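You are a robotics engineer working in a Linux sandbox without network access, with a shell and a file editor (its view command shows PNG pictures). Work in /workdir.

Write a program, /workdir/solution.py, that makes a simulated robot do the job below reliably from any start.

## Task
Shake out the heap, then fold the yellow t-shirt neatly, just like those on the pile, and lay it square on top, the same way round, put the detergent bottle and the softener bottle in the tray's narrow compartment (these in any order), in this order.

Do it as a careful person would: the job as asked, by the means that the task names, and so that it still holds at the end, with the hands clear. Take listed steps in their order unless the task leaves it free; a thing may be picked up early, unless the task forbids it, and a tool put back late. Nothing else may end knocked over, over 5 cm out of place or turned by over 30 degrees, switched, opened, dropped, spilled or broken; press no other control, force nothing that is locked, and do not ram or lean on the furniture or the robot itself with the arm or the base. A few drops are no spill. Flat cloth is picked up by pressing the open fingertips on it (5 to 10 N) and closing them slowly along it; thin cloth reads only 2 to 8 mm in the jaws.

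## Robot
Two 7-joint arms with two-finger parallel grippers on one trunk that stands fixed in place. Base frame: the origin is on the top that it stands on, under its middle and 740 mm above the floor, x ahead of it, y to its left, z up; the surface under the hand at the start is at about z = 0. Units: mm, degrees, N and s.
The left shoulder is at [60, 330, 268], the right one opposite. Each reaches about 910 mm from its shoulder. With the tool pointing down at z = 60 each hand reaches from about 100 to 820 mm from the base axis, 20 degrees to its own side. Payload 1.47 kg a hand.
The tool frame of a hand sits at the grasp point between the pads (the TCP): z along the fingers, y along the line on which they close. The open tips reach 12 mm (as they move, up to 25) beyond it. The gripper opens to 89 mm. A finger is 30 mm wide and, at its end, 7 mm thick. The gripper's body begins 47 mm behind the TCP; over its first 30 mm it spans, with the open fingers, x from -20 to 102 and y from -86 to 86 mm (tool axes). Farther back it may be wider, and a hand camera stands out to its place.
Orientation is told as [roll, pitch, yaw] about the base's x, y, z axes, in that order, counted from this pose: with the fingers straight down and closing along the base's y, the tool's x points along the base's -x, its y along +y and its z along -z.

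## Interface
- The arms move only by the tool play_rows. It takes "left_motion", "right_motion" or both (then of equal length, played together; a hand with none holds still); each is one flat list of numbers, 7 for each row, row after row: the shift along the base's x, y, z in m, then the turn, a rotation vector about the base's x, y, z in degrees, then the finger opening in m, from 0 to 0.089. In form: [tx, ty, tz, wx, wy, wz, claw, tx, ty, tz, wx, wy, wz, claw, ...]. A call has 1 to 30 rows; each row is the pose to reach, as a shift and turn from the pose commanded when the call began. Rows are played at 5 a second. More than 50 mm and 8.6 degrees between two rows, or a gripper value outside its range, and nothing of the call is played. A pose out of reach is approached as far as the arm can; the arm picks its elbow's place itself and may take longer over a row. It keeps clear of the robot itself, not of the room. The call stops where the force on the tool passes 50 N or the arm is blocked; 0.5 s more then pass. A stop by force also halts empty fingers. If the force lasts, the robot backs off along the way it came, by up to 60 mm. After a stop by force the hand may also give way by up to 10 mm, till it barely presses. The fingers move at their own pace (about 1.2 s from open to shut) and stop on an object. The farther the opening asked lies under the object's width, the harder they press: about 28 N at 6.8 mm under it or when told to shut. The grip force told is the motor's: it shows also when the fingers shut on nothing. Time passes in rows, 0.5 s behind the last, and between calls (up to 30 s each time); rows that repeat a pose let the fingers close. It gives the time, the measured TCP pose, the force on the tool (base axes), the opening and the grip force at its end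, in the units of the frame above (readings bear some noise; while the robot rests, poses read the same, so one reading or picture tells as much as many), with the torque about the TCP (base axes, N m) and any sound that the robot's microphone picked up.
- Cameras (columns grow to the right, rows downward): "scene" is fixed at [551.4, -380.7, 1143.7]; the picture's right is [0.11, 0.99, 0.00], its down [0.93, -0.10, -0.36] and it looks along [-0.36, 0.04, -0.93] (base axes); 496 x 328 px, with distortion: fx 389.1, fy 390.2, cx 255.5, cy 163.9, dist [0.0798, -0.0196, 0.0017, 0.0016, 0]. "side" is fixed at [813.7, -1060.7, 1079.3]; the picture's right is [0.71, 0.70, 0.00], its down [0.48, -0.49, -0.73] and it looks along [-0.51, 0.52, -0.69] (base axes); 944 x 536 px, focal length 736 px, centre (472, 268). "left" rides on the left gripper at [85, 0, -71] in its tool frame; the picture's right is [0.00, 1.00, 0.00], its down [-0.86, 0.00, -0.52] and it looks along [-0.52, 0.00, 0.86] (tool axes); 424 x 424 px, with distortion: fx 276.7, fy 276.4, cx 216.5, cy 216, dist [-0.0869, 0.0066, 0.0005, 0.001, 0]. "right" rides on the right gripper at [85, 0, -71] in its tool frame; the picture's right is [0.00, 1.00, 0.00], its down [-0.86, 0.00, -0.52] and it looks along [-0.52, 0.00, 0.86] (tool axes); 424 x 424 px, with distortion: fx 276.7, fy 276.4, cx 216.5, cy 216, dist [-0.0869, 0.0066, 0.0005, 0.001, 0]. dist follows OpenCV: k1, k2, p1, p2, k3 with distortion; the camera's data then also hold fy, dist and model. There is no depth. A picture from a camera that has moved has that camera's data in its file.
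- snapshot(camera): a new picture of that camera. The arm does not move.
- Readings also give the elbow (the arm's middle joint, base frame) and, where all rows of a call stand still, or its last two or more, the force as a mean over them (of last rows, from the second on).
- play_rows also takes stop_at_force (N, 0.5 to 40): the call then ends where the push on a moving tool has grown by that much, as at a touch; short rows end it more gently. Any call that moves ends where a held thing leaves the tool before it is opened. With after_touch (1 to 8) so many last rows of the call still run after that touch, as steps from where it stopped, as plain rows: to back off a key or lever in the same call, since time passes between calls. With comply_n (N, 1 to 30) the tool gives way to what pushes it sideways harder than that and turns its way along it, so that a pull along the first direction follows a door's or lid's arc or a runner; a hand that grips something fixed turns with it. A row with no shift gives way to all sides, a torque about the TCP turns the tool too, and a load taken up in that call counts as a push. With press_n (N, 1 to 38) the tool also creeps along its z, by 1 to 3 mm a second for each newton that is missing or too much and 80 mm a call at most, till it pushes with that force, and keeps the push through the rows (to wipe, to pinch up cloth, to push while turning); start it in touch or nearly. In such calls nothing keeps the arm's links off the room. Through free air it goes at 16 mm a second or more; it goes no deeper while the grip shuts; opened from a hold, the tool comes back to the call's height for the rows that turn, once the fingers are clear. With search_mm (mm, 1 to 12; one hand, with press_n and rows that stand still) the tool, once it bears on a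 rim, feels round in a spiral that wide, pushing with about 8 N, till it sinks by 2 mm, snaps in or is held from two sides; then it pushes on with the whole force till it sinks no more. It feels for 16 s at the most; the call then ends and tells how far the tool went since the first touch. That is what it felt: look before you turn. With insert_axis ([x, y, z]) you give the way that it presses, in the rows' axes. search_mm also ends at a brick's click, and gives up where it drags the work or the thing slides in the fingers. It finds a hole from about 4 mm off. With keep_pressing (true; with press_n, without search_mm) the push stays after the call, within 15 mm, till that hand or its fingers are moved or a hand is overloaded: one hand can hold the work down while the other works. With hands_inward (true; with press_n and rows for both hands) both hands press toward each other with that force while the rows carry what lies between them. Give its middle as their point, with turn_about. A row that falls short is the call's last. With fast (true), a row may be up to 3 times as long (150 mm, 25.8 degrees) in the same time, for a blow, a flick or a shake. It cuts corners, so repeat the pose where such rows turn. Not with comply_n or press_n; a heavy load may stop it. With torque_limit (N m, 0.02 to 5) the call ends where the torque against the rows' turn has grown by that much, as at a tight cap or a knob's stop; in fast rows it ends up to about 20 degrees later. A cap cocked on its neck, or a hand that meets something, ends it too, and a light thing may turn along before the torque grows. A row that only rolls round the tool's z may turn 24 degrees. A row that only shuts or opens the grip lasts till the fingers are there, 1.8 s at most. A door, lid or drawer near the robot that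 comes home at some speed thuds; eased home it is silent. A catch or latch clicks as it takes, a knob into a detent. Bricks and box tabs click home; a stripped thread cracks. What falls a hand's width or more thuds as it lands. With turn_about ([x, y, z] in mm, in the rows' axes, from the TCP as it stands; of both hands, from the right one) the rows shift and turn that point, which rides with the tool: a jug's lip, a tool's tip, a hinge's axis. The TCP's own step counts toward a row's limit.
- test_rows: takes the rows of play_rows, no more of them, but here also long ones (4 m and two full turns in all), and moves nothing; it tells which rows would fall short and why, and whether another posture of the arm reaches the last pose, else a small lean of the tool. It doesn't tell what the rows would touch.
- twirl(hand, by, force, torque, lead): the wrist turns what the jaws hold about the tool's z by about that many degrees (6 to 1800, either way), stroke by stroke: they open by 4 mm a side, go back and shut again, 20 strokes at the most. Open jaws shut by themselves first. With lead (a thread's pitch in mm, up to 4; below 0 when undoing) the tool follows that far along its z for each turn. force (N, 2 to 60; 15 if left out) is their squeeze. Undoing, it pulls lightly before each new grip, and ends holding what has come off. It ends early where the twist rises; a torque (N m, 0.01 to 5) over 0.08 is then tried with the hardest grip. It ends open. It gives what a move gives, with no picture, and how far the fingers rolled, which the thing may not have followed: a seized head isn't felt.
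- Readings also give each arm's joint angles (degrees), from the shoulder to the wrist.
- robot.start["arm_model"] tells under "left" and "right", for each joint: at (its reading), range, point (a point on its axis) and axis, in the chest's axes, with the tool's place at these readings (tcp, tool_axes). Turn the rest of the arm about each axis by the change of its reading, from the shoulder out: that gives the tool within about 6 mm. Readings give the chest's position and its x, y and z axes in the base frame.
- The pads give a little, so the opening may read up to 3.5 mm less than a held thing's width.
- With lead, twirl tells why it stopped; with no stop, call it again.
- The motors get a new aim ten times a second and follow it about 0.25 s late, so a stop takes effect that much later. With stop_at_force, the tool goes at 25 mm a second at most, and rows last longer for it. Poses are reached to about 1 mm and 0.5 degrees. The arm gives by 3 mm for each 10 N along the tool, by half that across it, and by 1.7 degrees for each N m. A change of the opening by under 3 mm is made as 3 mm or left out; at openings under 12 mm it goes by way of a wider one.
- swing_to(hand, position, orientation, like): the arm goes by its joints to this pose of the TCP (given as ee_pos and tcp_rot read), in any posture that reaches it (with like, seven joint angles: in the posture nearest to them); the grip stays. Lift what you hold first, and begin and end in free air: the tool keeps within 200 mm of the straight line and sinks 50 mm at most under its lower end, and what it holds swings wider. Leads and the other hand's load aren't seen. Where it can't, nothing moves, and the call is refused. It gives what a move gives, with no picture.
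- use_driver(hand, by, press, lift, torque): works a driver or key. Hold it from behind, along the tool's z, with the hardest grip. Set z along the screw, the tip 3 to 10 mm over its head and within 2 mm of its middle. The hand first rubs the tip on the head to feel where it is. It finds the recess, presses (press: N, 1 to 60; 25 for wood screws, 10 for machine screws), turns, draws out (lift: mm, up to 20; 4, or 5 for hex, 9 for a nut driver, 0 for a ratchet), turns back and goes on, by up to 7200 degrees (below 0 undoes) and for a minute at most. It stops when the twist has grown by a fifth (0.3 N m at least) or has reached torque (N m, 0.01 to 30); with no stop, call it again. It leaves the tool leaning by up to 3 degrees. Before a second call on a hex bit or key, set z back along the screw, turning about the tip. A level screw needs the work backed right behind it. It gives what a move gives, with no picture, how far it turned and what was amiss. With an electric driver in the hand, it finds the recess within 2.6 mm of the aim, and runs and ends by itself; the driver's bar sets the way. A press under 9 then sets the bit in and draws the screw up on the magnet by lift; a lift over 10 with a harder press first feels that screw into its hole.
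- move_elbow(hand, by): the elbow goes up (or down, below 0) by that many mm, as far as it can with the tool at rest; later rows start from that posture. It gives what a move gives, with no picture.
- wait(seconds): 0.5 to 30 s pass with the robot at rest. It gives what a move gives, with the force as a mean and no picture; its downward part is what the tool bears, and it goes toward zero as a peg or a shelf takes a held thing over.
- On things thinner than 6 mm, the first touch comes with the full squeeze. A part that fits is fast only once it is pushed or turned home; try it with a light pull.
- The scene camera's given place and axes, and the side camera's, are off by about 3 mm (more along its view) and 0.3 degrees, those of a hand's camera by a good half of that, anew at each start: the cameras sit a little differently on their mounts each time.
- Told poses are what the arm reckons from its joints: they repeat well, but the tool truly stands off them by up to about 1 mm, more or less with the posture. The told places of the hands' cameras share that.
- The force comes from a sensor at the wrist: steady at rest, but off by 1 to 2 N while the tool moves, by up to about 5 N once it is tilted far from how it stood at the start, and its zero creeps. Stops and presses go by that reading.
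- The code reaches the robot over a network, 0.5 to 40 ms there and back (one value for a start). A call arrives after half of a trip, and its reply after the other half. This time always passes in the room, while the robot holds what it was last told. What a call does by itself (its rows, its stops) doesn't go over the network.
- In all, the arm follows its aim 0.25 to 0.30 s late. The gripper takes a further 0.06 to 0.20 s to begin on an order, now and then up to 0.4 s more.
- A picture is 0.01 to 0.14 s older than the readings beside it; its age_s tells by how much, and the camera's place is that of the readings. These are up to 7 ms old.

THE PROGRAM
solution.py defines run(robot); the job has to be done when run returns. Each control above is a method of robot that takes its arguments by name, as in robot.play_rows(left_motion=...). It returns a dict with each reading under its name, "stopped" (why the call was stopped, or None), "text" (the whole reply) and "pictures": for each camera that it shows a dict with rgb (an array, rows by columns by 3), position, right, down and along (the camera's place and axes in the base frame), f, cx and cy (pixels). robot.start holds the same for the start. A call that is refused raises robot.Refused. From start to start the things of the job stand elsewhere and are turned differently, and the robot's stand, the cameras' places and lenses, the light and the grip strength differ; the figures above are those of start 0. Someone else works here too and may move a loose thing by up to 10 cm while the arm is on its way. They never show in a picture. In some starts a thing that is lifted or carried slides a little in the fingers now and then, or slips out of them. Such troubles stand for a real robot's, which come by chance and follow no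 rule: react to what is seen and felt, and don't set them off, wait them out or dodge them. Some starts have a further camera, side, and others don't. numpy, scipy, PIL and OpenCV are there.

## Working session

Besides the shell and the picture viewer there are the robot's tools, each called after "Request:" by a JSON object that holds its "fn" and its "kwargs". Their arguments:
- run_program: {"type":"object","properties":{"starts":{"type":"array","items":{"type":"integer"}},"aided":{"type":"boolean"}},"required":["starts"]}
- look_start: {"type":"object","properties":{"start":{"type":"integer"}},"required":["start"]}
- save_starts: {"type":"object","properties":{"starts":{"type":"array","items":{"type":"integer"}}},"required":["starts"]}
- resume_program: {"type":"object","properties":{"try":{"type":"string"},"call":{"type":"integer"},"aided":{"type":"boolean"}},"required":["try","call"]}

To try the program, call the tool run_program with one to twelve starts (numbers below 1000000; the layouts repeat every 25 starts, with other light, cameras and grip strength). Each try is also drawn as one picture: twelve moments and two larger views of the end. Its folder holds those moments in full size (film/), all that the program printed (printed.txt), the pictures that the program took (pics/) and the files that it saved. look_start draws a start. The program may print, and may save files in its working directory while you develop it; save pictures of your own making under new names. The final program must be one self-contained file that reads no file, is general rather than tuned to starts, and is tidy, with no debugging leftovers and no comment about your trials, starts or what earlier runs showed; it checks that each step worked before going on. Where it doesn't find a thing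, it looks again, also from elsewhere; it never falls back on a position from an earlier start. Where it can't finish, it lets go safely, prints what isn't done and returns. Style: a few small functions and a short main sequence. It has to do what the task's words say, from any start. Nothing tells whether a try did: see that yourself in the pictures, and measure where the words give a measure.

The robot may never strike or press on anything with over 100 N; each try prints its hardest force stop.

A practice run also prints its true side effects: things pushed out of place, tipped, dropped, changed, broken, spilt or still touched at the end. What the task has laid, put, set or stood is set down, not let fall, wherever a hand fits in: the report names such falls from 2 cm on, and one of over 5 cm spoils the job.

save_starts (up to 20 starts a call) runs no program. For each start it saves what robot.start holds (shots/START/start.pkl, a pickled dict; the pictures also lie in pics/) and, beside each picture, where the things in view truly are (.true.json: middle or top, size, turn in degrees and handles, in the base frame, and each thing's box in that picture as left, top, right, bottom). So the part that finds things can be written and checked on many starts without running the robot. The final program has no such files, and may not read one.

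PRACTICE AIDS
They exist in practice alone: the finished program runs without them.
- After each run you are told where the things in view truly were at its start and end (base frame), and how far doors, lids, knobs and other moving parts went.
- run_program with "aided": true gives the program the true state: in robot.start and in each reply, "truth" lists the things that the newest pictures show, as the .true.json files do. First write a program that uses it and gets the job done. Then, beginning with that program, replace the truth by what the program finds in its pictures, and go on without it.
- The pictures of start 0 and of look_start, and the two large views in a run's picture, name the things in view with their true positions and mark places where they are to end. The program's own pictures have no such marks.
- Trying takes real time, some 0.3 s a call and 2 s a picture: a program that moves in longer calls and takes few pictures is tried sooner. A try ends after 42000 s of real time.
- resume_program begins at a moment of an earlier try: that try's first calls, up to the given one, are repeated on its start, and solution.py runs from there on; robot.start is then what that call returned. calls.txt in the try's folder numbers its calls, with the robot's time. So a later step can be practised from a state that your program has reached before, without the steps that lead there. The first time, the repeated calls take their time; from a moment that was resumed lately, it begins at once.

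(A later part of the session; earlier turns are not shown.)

Request:
{"fn": "run_program", "kwargs": {"starts": [300,301,302,303,304,305,306,307,308,309,310,311]}}

```text
start 300: the program ran to its end; ended at 240 s after 130 calls; force stops 0; side effects: none; picture: runs/026_start300/film.png
truly, at the start (base frame, mm): yellow t-shirt middle [-52.0, -624.0, 32.0], its own corners (two of the hem, then the upper outer ends) [[24.0, -647.0, 1.0], [-47.0, -629.0, 1.0], [-64.0, -514.0, 1.0], [-27.0, -715.0, 1.0]], the middle of its top edge [-123.0, -573.0, 5.0], 21% lying open; detergent bottle middle [376.0, -640.0, 64.0], turned 95.0 degrees; tray's narrow compartment top [198.0, 102.0, 4.0], turned 100.0 degrees; softener bottle middle [279.0, -656.0, 64.0], turned 106.0 degrees; folded yellow t-shirt middle [367.0, 134.0, 35.0], turned 101.0 degrees; folded yellow t-shirt middle [359.0, 127.0, 14.0], turned 100.0 degrees; brown offer tray middle [325.0, 125.0, 8.0], turned 100.0 degrees
truly, at the end (base frame, mm): yellow t-shirt middle [380.0, 139.0, 57.0], its own corners (two of the hem, then the upper outer ends) [[286.0, 114.0, 47.0], [285.0, 136.0, 47.0], [374.0, 126.0, 54.0], [340.0, 195.0, 47.0]], the middle of its top edge [270.0, 121.0, 55.0], 26% lying open; detergent bottle middle [186.0, 129.0, 68.0], turned -177.0 degrees; tray's narrow compartment top [199.0, 102.0, 4.0], turned 100.0 degrees; softener bottle middle [202.0, 37.0, 68.0], turned -64.0 degrees; folded yellow t-shirt middle [367.0, 134.0, 35.0], turned 101.0 degrees; folded yellow t-shirt middle [359.0, 127.0, 14.0], turned 100.0 degrees; brown offer tray middle [325.0, 125.0, 8.0], turned 100.0 degrees
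truly, parts that move: door lever turns from 0 (shut) to 40 (open) degrees: -0 at the start, -0 to -0 on the way, -0 at the end

start 301: the program ran to its end; ended at 256 s after 131 calls; force stops 0; side effects: none; picture: runs/026_start301/film.png
truly, at the start (base frame, mm): yellow t-shirt middle [-12.0, -678.0, 32.0], its own corners (two of the hem, then the upper outer ends) [[65.0, -661.0, 1.0], [-5.0, -680.0, 1.0], [-77.0, -588.0, 1.0], [54.0, -745.0, 1.0]], the middle of its top edge [-99.0, -668.0, 5.0], 20% lying open; detergent bottle middle [380.0, -658.0, 64.0], turned 109.0 degrees; tray's narrow compartment top [204.0, 181.0, 4.0], turned 84.0 degrees; softener bottle middle [265.0, -627.0, 64.0], turned 61.0 degrees; folded yellow t-shirt middle [375.0, 166.0, 35.0], turned 85.0 degrees; folded yellow t-shirt middle [369.0, 170.0, 14.0], turned 84.0 degrees; brown offer tray middle [332.0, 169.0, 8.0], turned 84.0 degrees
truly, at the end (base frame, mm): yellow t-shirt middle [386.0, 173.0, 57.0], its own corners (two of the hem, then the upper outer ends) [[285.0, 173.0, 47.0], [290.0, 191.0, 47.0], [365.0, 174.0, 63.0], [368.0, 239.0, 47.0]], the middle of its top edge [275.0, 175.0, 57.0], 27% lying open; detergent bottle middle [207.0, 214.0, 68.0], turned -151.0 degrees; tray's narrow compartment top [204.0, 181.0, 4.0], turned 84.0 degrees; softener bottle middle [200.0, 124.0, 68.0], turned -123.0 degrees; folded yellow t-shirt middle [376.0, 166.0, 35.0], turned 85.0 degrees; folded yellow t-shirt middle [369.0, 170.0, 14.0], turned 84.0 degrees; brown offer tray middle [332.0, 169.0, 8.0], turned 84.0 degrees
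truly, parts that move: door lever turns from 0 (shut) to 40 (open) degrees: -0 at the start, -0 to -0 on the way, -0 at the end

start 302: the program ran to its end; ended at 255 s after 131 calls; force stops 0; side effects: none; picture: runs/026_start302/film.png
truly, at the start (base frame, mm): yellow t-shirt middle [-25.0, -558.0, 32.0], its own corners (two of the hem, then the upper outer ends) [[54.0, -569.0, 1.0], [-19.0, -562.0, 1.0], [-54.0, -451.0, 1.0], [14.0, -644.0, 1.0]], the middle of its top edge [-103.0, -518.0, 5.0], 21% lying open; detergent bottle middle [439.0, -654.0, 64.0], turned 101.0 degrees; tray's narrow compartment top [215.0, 173.0, 4.0], turned 90.0 degrees; softener bottle middle [309.0, -655.0, 64.0], turned 109.0 degrees; folded yellow t-shirt middle [387.0, 174.0, 35.0], turned 90.0 degrees; folded yellow t-shirt middle [380.0, 173.0, 14.0], turned 89.0 degrees; brown offer tray middle [344.0, 173.0, 8.0], turned 90.0 degrees
truly, at the end (base frame, mm): yellow t-shirt middle [399.0, 182.0, 57.0], its own corners (two of the hem, then the upper outer ends) [[309.0, 177.0, 47.0], [310.0, 189.0, 47.0], [372.0, 174.0, 61.0], [383.0, 248.0, 47.0]], the middle of its top edge [287.0, 173.0, 52.0], 27% lying open; detergent bottle middle [213.0, 208.0, 68.0], turned -170.0 degrees; tray's narrow compartment top [216.0, 173.0, 4.0], turned 90.0 degrees; softener bottle middle [209.0, 113.0, 68.0], turned -71.0 degrees; folded yellow t-shirt middle [388.0, 174.0, 35.0], turned 90.0 degrees; folded yellow t-shirt middle [381.0, 173.0, 14.0], turned 89.0 degrees; brown offer tray middle [344.0, 173.0, 8.0], turned 90.0 degrees

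start 303: the program ran to its end; ended at 285 s after 154 calls; force stops 0; side effects: none; picture: runs/026_start303/film.png
truly, at the start (base frame, mm): yellow t-shirt middle [37.0, -564.0, 32.0], its own corners (two of the hem, then the upper outer ends) [[116.0, -567.0, 1.0], [43.0, -568.0, 1.0], [-2.0, -461.0, 1.0], [84.0, -646.0, 1.0]], the middle of its top edge [-44.0, -533.0, 5.0], 21% lying open; detergent bottle middle [531.0, -630.0, 64.0], turned 75.0 degrees; tray's narrow compartment top [300.0, 149.0, 4.0], turned 95.0 degrees; softener bottle middle [439.0, -651.0, 64.0], turned 98.0 degrees; folded yellow t-shirt middle [471.0, 166.0, 35.0], turned 96.0 degrees; folded yellow t-shirt middle [462.0, 161.0, 14.0], turned 95.0 degrees; brown offer tray middle [428.0, 161.0, 8.0], turned 95.0 degrees
truly, at the end (base frame, mm): yellow t-shirt middle [483.0, 171.0, 58.0], its own corners (two of the hem, then the upper outer ends) [[401.0, 150.0, 47.0], [430.0, 203.0, 68.0], [445.0, 155.0, 53.0], [450.0, 228.0, 47.0]], the middle of its top edge [368.0, 150.0, 47.0], 28% lying open; detergent bottle middle [297.0, 175.0, 68.0], turned 158.0 degrees; tray's narrow compartment top [301.0, 149.0, 4.0], turned 95.0 degrees; softener bottle middle [306.0, 83.0, 68.0], turned -75.0 degrees; folded yellow t-shirt middle [472.0, 166.0, 35.0], turned 96.0 degrees; folded yellow t-shirt middle [463.0, 161.0, 14.0], turned 95.0 degrees; brown offer tray middle [429.0, 161.0, 8.0], turned 95.0 degrees
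Going for a bottle again: stopped in row 1 (right hand): the held thing left the tool; the commanded pose is now the measured one
Going for a bottle again: stopped in row 1 (right hand): the held thing left the tool; the commanded pose is now the measured one

start 304: the program ran to its end; ended at 302 s after 162 calls; force stops 0; side effects: none; picture: runs/026_start304/film.png
truly, at the start (base frame, mm): yellow t-shirt middle [72.0, -638.0, 32.0], its own corners (two of the hem, then the upper outer ends) [[151.0, -631.0, 1.0], [79.0, -642.0, 1.0], [19.0, -542.0, 1.0], [130.0, -713.0, 1.0]], the middle of its top edge [-13.0, -619.0, 5.0], 21% lying open; detergent bottle middle [539.0, -630.0, 64.0], turned 75.0 degrees; tray's narrow compartment top [296.0, 155.0, 4.0], turned 92.0 degrees; softener bottle middle [355.0, -641.0, 64.0], turned 111.0 degrees; door lever middle [-222.0, -1011.0, 281.0], turned to -0.0 degrees (shut 0.0, open 40.0); folded yellow t-shirt middle [468.0, 162.0, 35.0], turned 92.0 degrees; brown offer tray middle [425.0, 159.0, 8.0], turned 92.0 degrees; folded yellow t-shirt middle [459.0, 159.0, 14.0], turned 91.0 degrees
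truly, at the end (base frame, mm): yellow t-shirt middle [478.0, 160.0, 57.0], its own corners (two of the hem, then the upper outer ends) [[395.0, 153.0, 47.0], [387.0, 173.0, 47.0], [460.0, 152.0, 54.0], [446.0, 220.0, 47.0]], the middle of its top edge [365.0, 161.0, 48.0], 26% lying open; detergent bottle middle [295.0, 179.0, 68.0], turned -100.0 degrees; tray's narrow compartment top [296.0, 155.0, 4.0], turned 92.0 degrees; softener bottle middle [297.0, 88.0, 68.0], turned -62.0 degrees; folded yellow t-shirt middle [468.0, 161.0, 35.0], turned 92.0 degrees; folded yellow t-shirt middle [459.0, 159.0, 14.0], turned 91.0 degrees; brown offer tray middle [425.0, 158.0, 8.0], turned 92.0 degrees
truly, parts that move: door lever turns from 0 (shut) to 40 (open) degrees: -0 at the start, -0 to -0 on the way, -0 at the end
Going for a bottle again: stopped in row 2 (right hand): the held thing left the tool; the commanded pose is now the measured one
Going for a bottle again: stopped in row 1 (right hand): the held thing left the tool; the commanded pose is now the measured one

start 305: the program ran to its end; ended at 259 s after 131 calls; force stops 0; side effects: none; picture: runs/026_start305/film.png
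truly, at the start (base frame, mm): yellow t-shirt middle [66.0, -649.0, 32.0], its own corners (two of the hem, then the upper outer ends) [[144.0, -635.0, 1.0], [73.0, -651.0, 1.0], [5.0, -557.0, 1.0], [130.0, -718.0, 1.0]], the middle of its top edge [-20.0, -636.0, 5.0], 20% lying open; detergent bottle middle [513.0, -639.0, 64.0], turned 114.0 degrees; tray's narrow compartment top [293.0, 143.0, 4.0], turned 90.0 degrees; softener bottle middle [374.0, -628.0, 64.0], turned 98.0 degrees; folded yellow t-shirt middle [465.0, 146.0, 35.0], turned 91.0 degrees; folded yellow t-shirt middle [458.0, 145.0, 14.0], turned 90.0 degrees; brown offer tray middle [422.0, 144.0, 8.0], turned 90.0 degrees
truly, at the end (base frame, mm): yellow t-shirt middle [477.0, 150.0, 57.0], its own corners (two of the hem, then the upper outer ends) [[379.0, 134.0, 47.0], [389.0, 158.0, 47.0], [470.0, 130.0, 57.0], [445.0, 203.0, 47.0]], the middle of its top edge [367.0, 157.0, 52.0], 27% lying open; detergent bottle middle [291.0, 172.0, 68.0], turned -65.0 degrees; tray's narrow compartment top [294.0, 143.0, 4.0], turned 90.0 degrees; softener bottle middle [291.0, 78.0, 68.0], turned -81.0 degrees; folded yellow t-shirt middle [466.0, 146.0, 35.0], turned 91.0 degrees; folded yellow t-shirt middle [458.0, 145.0, 14.0], turned 90.0 degrees; brown offer tray middle [422.0, 144.0, 8.0], turned 90.0 degrees
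truly, parts that move: door lever turns from 0 (shut) to 40 (open) degrees: -0 at the start, -0 to -0 on the way, -0 at the end

start 306: the program ran to its end; ended at 253 s after 131 calls; force stops 0; side effects: none; picture: runs/026_start306/film.png
truly, at the start (base frame, mm): yellow t-shirt middle [44.0, -648.0, 32.0], its own corners (two of the hem, then the upper outer ends) [[123.0, -647.0, 1.0], [50.0, -652.0, 1.0], [-2.0, -548.0, 1.0], [96.0, -727.0, 1.0]], the middle of its top edge [-39.0, -622.0, 5.0], 21% lying open; detergent bottle middle [423.0, -660.0, 64.0], turned 79.0 degrees; tray's narrow compartment top [198.0, 204.0, 4.0], turned 78.0 degrees; softener bottle middle [287.0, -651.0, 64.0], turned 97.0 degrees; folded yellow t-shirt middle [366.0, 168.0, 35.0], turned 78.0 degrees; folded yellow t-shirt middle [360.0, 174.0, 14.0], turned 77.0 degrees; brown offer tray middle [324.0, 176.0, 8.0], turned 78.0 degrees
truly, at the end (base frame, mm): yellow t-shirt middle [381.0, 167.0, 58.0], its own corners (two of the hem, then the upper outer ends) [[289.0, 170.0, 47.0], [309.0, 181.0, 47.0], [363.0, 161.0, 61.0], [361.0, 233.0, 47.0]], the middle of its top edge [266.0, 193.0, 47.0], 27% lying open; detergent bottle middle [201.0, 232.0, 68.0], turned -113.0 degrees; tray's narrow compartment top [198.0, 204.0, 4.0], turned 78.0 degrees; softener bottle middle [180.0, 146.0, 68.0], turned -96.0 degrees; folded yellow t-shirt middle [367.0, 168.0, 35.0], turned 78.0 degrees; folded yellow t-shirt middle [361.0, 174.0, 14.0], turned 77.0 degrees; brown offer tray middle [324.0, 176.0, 8.0], turned 78.0 degrees

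start 307: the program ran to its end; ended at 270 s after 144 calls; force stops 0; side effects: none; picture: runs/026_start307/film.png
truly, at the start (base frame, mm): yellow t-shirt middle [91.0, -563.0, 32.0], its own corners (two of the hem, then the upper outer ends) [[165.0, -591.0, 1.0], [95.0, -569.0, 1.0], [85.0, -453.0, 1.0], [110.0, -656.0, 1.0]], the middle of its top edge [23.0, -509.0, 5.0], 21% lying open; detergent bottle middle [557.0, -633.0, 64.0], turned 75.0 degrees; tray's narrow compartment top [303.0, 153.0, 4.0], turned 84.0 degrees; softener bottle middle [368.0, -634.0, 64.0], turned 87.0 degrees; folded yellow t-shirt middle [474.0, 137.0, 35.0], turned 84.0 degrees; folded yellow t-shirt middle [468.0, 141.0, 14.0], turned 83.0 degrees; brown offer tray middle [431.0, 140.0, 8.0], turned 84.0 degrees; door lever middle [-222.0, -1011.0, 281.0], turned to -0.0 degrees (shut 0.0, open 40.0)
truly, at the end (base frame, mm): yellow t-shirt middle [486.0, 136.0, 58.0], its own corners (two of the hem, then the upper outer ends) [[397.0, 139.0, 47.0], [396.0, 146.0, 47.0], [460.0, 111.0, 55.0], [471.0, 196.0, 49.0]], the middle of its top edge [375.0, 140.0, 53.0], 26% lying open; detergent bottle middle [303.0, 185.0, 68.0], turned -110.0 degrees; tray's narrow compartment top [304.0, 153.0, 4.0], turned 84.0 degrees; softener bottle middle [293.0, 92.0, 68.0], turned -100.0 degrees; folded yellow t-shirt middle [475.0, 137.0, 35.0], turned 84.0 degrees; folded yellow t-shirt middle [468.0, 141.0, 14.0], turned 83.0 degrees; brown offer tray middle [431.0, 140.0, 8.0], turned 84.0 degrees
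truly, parts that move: door lever turns from 0 (shut) to 40 (open) degrees: -0 at the start, -0 to -0 on the way, -0 at the end

start 308: the program ran to its end; ended at 243 s after 131 calls; force stops 0; side effects: none; picture: runs/026_start308/film.png
truly, at the start (base frame, mm): yellow t-shirt middle [52.0, -559.0, 32.0], its own corners (two of the hem, then the upper outer ends) [[130.0, -575.0, 1.0], [57.0, -564.0, 1.0], [29.0, -451.0, 1.0], [85.0, -648.0, 1.0]], the middle of its top edge [-24.0, -516.0, 5.0], 21% lying open; detergent bottle middle [506.0, -631.0, 64.0], turned 84.0 degrees; tray's narrow compartment top [310.0, 144.0, 4.0], turned 86.0 degrees; softener bottle middle [387.0, -647.0, 64.0], turned 79.0 degrees; folded yellow t-shirt middle [482.0, 133.0, 35.0], turned 86.0 degrees; folded yellow t-shirt middle [475.0, 136.0, 14.0], turned 85.0 degrees; brown offer tray middle [438.0, 135.0, 8.0], turned 86.0 degrees
truly, at the end (base frame, mm): yellow t-shirt middle [486.0, 133.0, 57.0], its own corners (two of the hem, then the upper outer ends) [[390.0, 110.0, 47.0], [430.0, 159.0, 60.0], [469.0, 114.0, 50.0], [448.0, 188.0, 47.0]], the middle of its top edge [372.0, 147.0, 47.0], 28% lying open; detergent bottle middle [312.0, 171.0, 68.0], turned 163.0 degrees; tray's narrow compartment top [311.0, 144.0, 4.0], turned 86.0 degrees; softener bottle middle [304.0, 79.0, 68.0], turned -105.0 degrees; folded yellow t-shirt middle [482.0, 133.0, 35.0], turned 86.0 degrees; folded yellow t-shirt middle [475.0, 136.0, 14.0], turned 85.0 degrees; brown offer tray middle [439.0, 134.0, 8.0], turned 86.0 degrees

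start 309: the program ran to its end; ended at 269 s after 148 calls; force stops 0; side effects: none; picture: runs/026_start309/film.png
truly, at the start (base frame, mm): yellow t-shirt middle [-62.0, -656.0, 32.0], its own corners (two of the hem, then the upper outer ends) [[16.0, -641.0, 1.0], [-55.0, -658.0, 1.0], [-123.0, -564.0, 1.0], [2.0, -725.0, 1.0]], the middle of its top edge [-148.0, -644.0, 5.0], 21% lying open; detergent bottle middle [394.0, -654.0, 64.0], turned 69.0 degrees; tray's narrow compartment top [211.0, 164.0, 4.0], turned 87.0 degrees; softener bottle middle [287.0, -659.0, 64.0], turned 89.0 degrees; folded yellow t-shirt middle [382.0, 155.0, 35.0], turned 87.0 degrees; folded yellow t-shirt middle [375.0, 157.0, 14.0], turned 86.0 degrees; brown offer tray middle [339.0, 156.0, 8.0], turned 87.0 degrees
truly, at the end (base frame, mm): yellow t-shirt middle [386.0, 159.0, 57.0], its own corners (two of the hem, then the upper outer ends) [[287.0, 146.0, 47.0], [305.0, 165.0, 47.0], [360.0, 150.0, 62.0], [363.0, 221.0, 47.0]], the middle of its top edge [272.0, 165.0, 50.0], 27% lying open; detergent bottle middle [213.0, 190.0, 68.0], turned 151.0 degrees; tray's narrow compartment top [211.0, 164.0, 4.0], turned 87.0 degrees; softener bottle middle [206.0, 100.0, 68.0], turned -54.0 degrees; folded yellow t-shirt middle [383.0, 155.0, 35.0], turned 87.0 degrees; folded yellow t-shirt middle [376.0, 157.0, 14.0], turned 86.0 degrees; brown offer tray middle [339.0, 156.0, 8.0], turned 87.0 degrees
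truly, parts that move: door lever turns from 0 (shut) to 40 (open) degrees: -0 at the start, -0 to -0 on the way, -0 at the end
Going for a bottle again: stopped in row 9 (right hand): the held thing left the tool; the commanded pose is now the measured one

start 310: the program ran to its end; ended at 283 s after 163 calls; force stops 0; side effects: none; picture: runs/026_start310/film.png
truly, at the start (base frame, mm): yellow t-shirt middle [-60.0, -575.0, 32.0], its own corners (two of the hem, then the upper outer ends) [[18.0, -563.0, 1.0], [-53.0, -577.0, 1.0], [-119.0, -481.0, 1.0], [2.0, -646.0, 1.0]], the middle of its top edge [-146.0, -560.0, 5.0], 21% lying open; detergent bottle middle [413.0, -630.0, 64.0], turned 62.0 degrees; tray's narrow compartment top [196.0, 191.0, 4.0], turned 83.0 degrees; softener bottle middle [294.0, -642.0, 64.0], turned 102.0 degrees; folded yellow t-shirt middle [367.0, 171.0, 35.0], turned 83.0 degrees; folded yellow t-shirt middle [361.0, 176.0, 14.0], turned 82.0 degrees; brown offer tray middle [324.0, 174.0, 8.0], turned 83.0 degrees
truly, at the end (base frame, mm): yellow t-shirt middle [380.0, 172.0, 58.0], its own corners (two of the hem, then the upper outer ends) [[297.0, 166.0, 48.0], [307.0, 172.0, 50.0], [352.0, 160.0, 54.0], [354.0, 236.0, 46.0]], the middle of its top edge [258.0, 185.0, 47.0], 28% lying open; detergent bottle middle [198.0, 217.0, 68.0], turned -34.0 degrees; tray's narrow compartment top [197.0, 191.0, 4.0], turned 83.0 degrees; softener bottle middle [190.0, 127.0, 68.0], turned -85.0 degrees; folded yellow t-shirt middle [367.0, 171.0, 35.0], turned 83.0 degrees; folded yellow t-shirt middle [361.0, 176.0, 14.0], turned 82.0 degrees; brown offer tray middle [324.0, 174.0,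 8.0], turned 83.0 degrees
Going for a bottle again: stopped in row 21 (right hand): the held thing left the tool; the commanded pose is now the measured one
Going for a bottle again: stopped in row 1 (right hand): the held thing left the tool; the commanded pose is now the measured one

start 311: the program ran to its end; ended at 250 s after 134 calls; force stops 0; side effects: none; picture: runs/026_start311/film.png
truly, at the start (base frame, mm): yellow t-shirt middle [-34.0, -647.0, 32.0], its own corners (two of the hem, then the upper outer ends) [[43.0, -627.0, 1.0], [-27.0, -649.0, 1.0], [-102.0, -560.0, 1.0], [35.0, -711.0, 1.0]], the middle of its top edge [-121.0, -641.0, 5.0], 20% lying open; detergent bottle middle [431.0, -633.0, 64.0], turned 59.0 degrees; tray's narrow compartment top [197.0, 164.0, 4.0], turned 88.0 degrees; softener bottle middle [290.0, -635.0, 64.0], turned 60.0 degrees; folded yellow t-shirt middle [369.0, 160.0, 35.0], turned 89.0 degrees; folded yellow t-shirt middle [362.0, 161.0, 14.0], turned 88.0 degrees; brown offer tray middle [326.0, 160.0, 8.0], turned 88.0 degrees
truly, at the end (base frame, mm): yellow t-shirt middle [382.0, 165.0, 57.0], its own corners (two of the hem, then the upper outer ends) [[288.0, 164.0, 47.0], [289.0, 173.0, 47.0], [360.0, 164.0, 57.0], [364.0, 229.0, 49.0]], the middle of its top edge [269.0, 164.0, 53.0], 26% lying open; detergent bottle middle [199.0, 193.0, 68.0], turned -121.0 degrees; tray's narrow compartment top [198.0, 164.0, 4.0], turned 88.0 degrees; softener bottle middle [196.0, 102.0, 68.0], turned -122.0 degrees; folded yellow t-shirt middle [369.0, 160.0, 35.0], turned 89.0 degrees; folded yellow t-shirt middle [363.0, 161.0, 14.0], turned 88.0 degrees; brown offer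 tray middle [326.0, 160.0, 8.0], turned 88.0 degrees
```

```bash
cd /workdir/runs; ls 026_start303 026_start303/film; ls 026_start303/pics | head -70 | tr '\n' ' '; cat 026_start303/pics/$(ls 026_start303/pics | grep left.json | tail -1); cat ../dev/cam.py
```

```text
026_start303:
calls.txt
film
film.png
pics
printed.txt
solution.py

026_start303/film:
00_0s.png
01_18s.png
02_44s.png
03_65s.png
04_92s.png
05_114s.png
06_135s.png
07_159s.png
08_188s.png
09_211s.png
10_250s.png
11_285s.png
000_left.json 000_left.png 000_right.json 000_right.png 000_scene.json 000_scene.png 000_side.json 000_side.png 002_right.json 002_right.png 004_right.json 004_right.png 007_right.json 007_right.png 018_left.json 018_left.png 032_right.json 032_right.png 046_right.json 046_right.png 059_right.json 059_right.png 060_left.json 060_left.png 075_right.json 075_right.png 076_left.json 076_left.png 110_right.json 110_right.png 111_left.json 111_left.png 114_right.json 114_right.png 115_left.json 115_left.png 117_right.json 117_right.png 119_right.json 119_right.png 125_left.json 125_left.png 132_right.json 132_right.png 135_right.json 135_right.png 136_left.json 136_left.png 139_right.json 139_right.png 141_right.json 141_right.png 149_right.json 149_right.png 150_left.json 150_left.png 152_right.json 152_right.png 155_right.json 155_right.png 163_right.json 163_right.png 164_left.json 164_left.png 166_right.json 166_right.png 168_right.json 168_right.png 175_left.json 175_left.png {"position": [473.9, 152.3, 477.9], "right": [0.0034, -0.9998, -0.0166], "down": [-0.9565, -0.0081, 0.2916], "along": [-0.2917, 0.015, -0.9564], "f": 276.7, "cx": 216.5, "cy": 216.0, "fy": 276.4, "dist": [-0.0869, 0.0066, 0.0005, 0.001, 0], "model": "radial", "age_s": 0.033}import numpy as np, cv2, pickle, json
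def axes(p): return np.array([p['right'],p['down'],p['along']],float)
def project(p,P):
    P=np.asarray(P,float); c=(P-np.array(p['position']))@axes(p).T
    z=np.where(c[...,2]>1,c[...,2],np.nan); x=c[...,0]/z; y=c[...,1]/z
    k1,k2,p1,p2,k3=p.get('dist',np.zeros(5)); r2=x*x+y*y
    r2=np.where(r2<2.2,r2,np.nan)
    g=1+r2*(k1+r2*(k2+r2*k3))
    return np.stack([p['f']*(x*g+2*p1*x*y+p2*(r2+2*x*x))+p['cx'], p.get('fy',p['f'])*(y*g+p1*(r2+2*y*y)+2*p2*x*y)+p['cy']],-1)
def rays(p,uv):
    K=np.array([[p['f'],0,p['cx']],[0,p.get('fy',p['f']),p['cy']],[0,0,1]])
    n=cv2.undistortPoints(np.asarray(uv,float).reshape(-1,1,2),K,np.array(p.get('dist',np.zeros(5)),float)).reshape(-1,2)
    d=np.c_[n,np.ones(len(n))]@axes(p); return d/np.linalg.norm(d,axis=1)[:,None]
def onplane(p,uv,z=0):
    d=rays(p,uv); o=np.array(p['position']); return o+d*((z-o[2])/d[:,2])[:,None]
def ortho(p,x0,x1,y0,y1,z=0,res=1.):
    X,Y=np.meshgrid(np.arange(x0,x1,res),np.arange(y0,y1,res),indexing='ij')
    uv=np.nan_to_num(project(p,np.stack([X,Y,np.full_like(X,z,dtype=float)],-1)),nan=-99).astype(np.float32)
    return cv2.remap(p['rgb'],uv[...,0],uv[...,1],cv2.INTER_CUBIC)
def tri(ps,uvs):
    A=np.zeros((3,3));b=np.zeros(3)
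    for p,uv in zip(ps,uvs):
        d=rays(p,[uv])[0]; M=np.eye(3)-np.outer(d,d); A+=M; b+=M@np.array(p['position'])
    return np.linalg.solve(A,b)
def start(s): return pickle.load(open(f'/workdir/shots/{s}/start.pkl','rb'))
def things(s):
    import glob
    th={}
    for f in glob.glob(f'/workdir/shots/{s}/pics/*.true.json'):
        for t in json.load(open(f))['things']:
            if t['name'] not in th or t.get('centre',[0,0,0])[2]>th[t['name']].get('centre',[0,0,0])[2]: th[t['name']]=t
    return th
def L(f): return pickle.load(open(f,'rb'))
```

View /workdir/runs/026_start303/film.png

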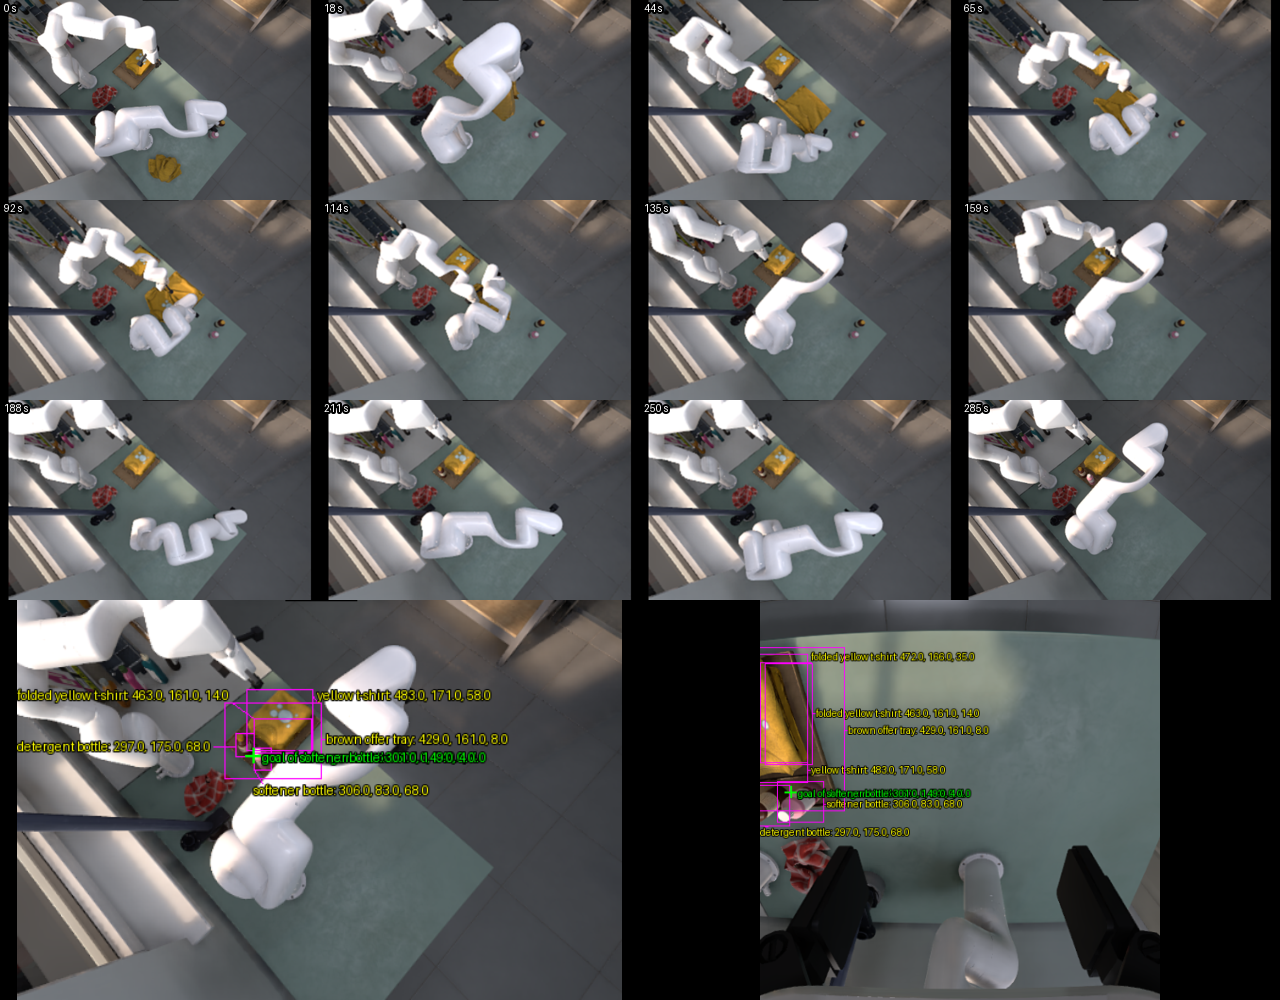

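```bash
cd /workdir; cmp solution.py dev/rel_026.py && echo same; cat dev/endv.py; cat dev/cam.py; ls runs/026_start303 runs/026_start303/pics | head -80
```

```text
same
import sys
from cam import *
from mont import mont
def pile(run,s):
    import re
    t=things(int(s)%25)['folded yellow t-shirt']; return np.array(t['centre'][:2],float), t['yaw']%180-90
def endv(run,s,name='end',z=60,half=170,res=0.9):
    f=f'/workdir/runs/{run}_start{s}/{name}.pkl'
    n=int(2*half/res)
    try: p,tr=L(f)
    except Exception: return np.zeros((n,n,3),np.uint8)
    c,a=pile(run,s); g=np.array([np.cos(np.radians(a)),np.sin(np.radians(a))]); e=np.array([-g[1],g[0]])
    U,V=np.meshgrid(np.arange(n)*res-half,np.arange(n)*res-half,indexing='ij')
    P=np.dstack([c+U[...,None]*g+V[...,None]*e,np.full_like(U,z)])
    uv=np.nan_to_num(project(p,P),nan=-99).astype(np.float32)
    im=cv2.remap(p['rgb'],uv[...,0],uv[...,1],cv2.INTER_CUBIC)[:,:,::-1]
    im=np.clip(255*(im/np.percentile(im,99.5))**0.9,0,255).astype(np.uint8).copy()
    px=lambda u,v:(int((v+half)/res),int((u+half)/res))
    cv2.rectangle(im,px(-114.5,-94.5),px(114.5,94.5),(255,0,0),1); cv2.rectangle(im,px(-139.5,-119.5),px(139.5,119.5),(0,0,255),1)
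    for t in (tr or []):
        if t['name']=='yellow t-shirt':
            for i,q in enumerate(t['own_corners']+[t['neck']]):
                d=np.array(q[:2])-c; u=px(d@g,d@e); cv2.circle(im,u,2,(255,0,0),-1); cv2.putText(im,str(i+1),u,0,0.45,(0,0,255),1)
    cv2.putText(im,f'{s} {name}',(3,14),0,0.5,(255,255,255),1)
    return im
if __name__=='__main__':
    run,names,starts,cols,size=sys.argv[1:6]
    mont([endv(run,s,n,res=340/int(size)) for s in starts.split(',') for n in names.split(',')],int(cols),int(size))
import numpy as np, cv2, pickle, json
def axes(p): return np.array([p['right'],p['down'],p['along']],float)
def project(p,P):
    P=np.asarray(P,float); c=(P-np.array(p['position']))@axes(p).T
    z=np.where(c[...,2]>1,c[...,2],np.nan); x=c[...,0]/z; y=c[...,1]/z
    k1,k2,p1,p2,k3=p.get('dist',np.zeros(5)); r2=x*x+y*y
    r2=np.where(r2<2.2,r2,np.nan)
    g=1+r2*(k1+r2*(k2+r2*k3))
    return np.stack([p['f']*(x*g+2*p1*x*y+p2*(r2+2*x*x))+p['cx'], p.get('fy',p['f'])*(y*g+p1*(r2+2*y*y)+2*p2*x*y)+p['cy']],-1)
def rays(p,uv):
    K=np.array([[p['f'],0,p['cx']],[0,p.get('fy',p['f']),p['cy']],[0,0,1]])
    n=cv2.undistortPoints(np.asarray(uv,float).reshape(-1,1,2),K,np.array(p.get('dist',np.zeros(5)),float)).reshape(-1,2)
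    d=np.c_[n,np.ones(len(n))]@axes(p); return d/np.linalg.norm(d,axis=1)[:,None]
def onplane(p,uv,z=0):
    d=rays(p,uv); o=np.array(p['position']); return o+d*((z-o[2])/d[:,2])[:,None]
def ortho(p,x0,x1,y0,y1,z=0,res=1.):
    X,Y=np.meshgrid(np.arange(x0,x1,res),np.arange(y0,y1,res),indexing='ij')
    uv=np.nan_to_num(project(p,np.stack([X,Y,np.full_like(X,z,dtype=float)],-1)),nan=-99).astype(np.float32)
    return cv2.remap(p['rgb'],uv[...,0],uv[...,1],cv2.INTER_CUBIC)
def tri(ps,uvs):
    A=np.zeros((3,3));b=np.zeros(3)
    for p,uv in zip(ps,uvs):
        d=rays(p,[uv])[0]; M=np.eye(3)-np.outer(d,d); A+=M; b+=M@np.array(p['position'])
    return np.linalg.solve(A,b)
def start(s): return pickle.load(open(f'/workdir/shots/{s}/start.pkl','rb'))
def things(s):
    import glob
    th={}
    for f in glob.glob(f'/workdir/shots/{s}/pics/*.true.json'):
        for t in json.load(open(f))['things']:
            if t['name'] not in th or t.get('centre',[0,0,0])[2]>th[t['name']].get('centre',[0,0,0])[2]: th[t['name']]=t
    return th
def L(f): return pickle.load(open(f,'rb'))
runs/026_start303:
calls.txt
film
film.png
pics
printed.txt
solution.py

runs/026_start303/pics:
000_left.json
000_left.png
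000_right.json
000_right.png
000_scene.json
000_scene.png
000_side.json
000_side.png
002_right.json
002_right.png
004_right.json
004_right.png
007_right.json
007_right.png
018_left.json
018_left.png
032_right.json
032_right.png
046_right.json
046_right.png
059_right.json
059_right.png
060_left.json
060_left.png
075_right.json
075_right.png
076_left.json
076_left.png
110_right.json
110_right.png
111_left.json
111_left.png
114_right.json
114_right.png
115_left.json
115_left.png
117_right.json
117_right.png
119_right.json
119_right.png
125_left.json
125_left.png
132_right.json
132_right.png
135_right.json
135_right.png
136_left.json
136_left.png
139_right.json
139_right.png
141_right.json
141_right.png
149_right.json
149_right.png
150_left.json
150_left.png
152_right.json
152_right.png
155_right.json
155_right.png
163_right.json
163_right.png
164_left.json
164_left.png
166_right.json
166_right.png
168_right.json
168_right.png
175_left.json
175_left.png
182_right.json
```

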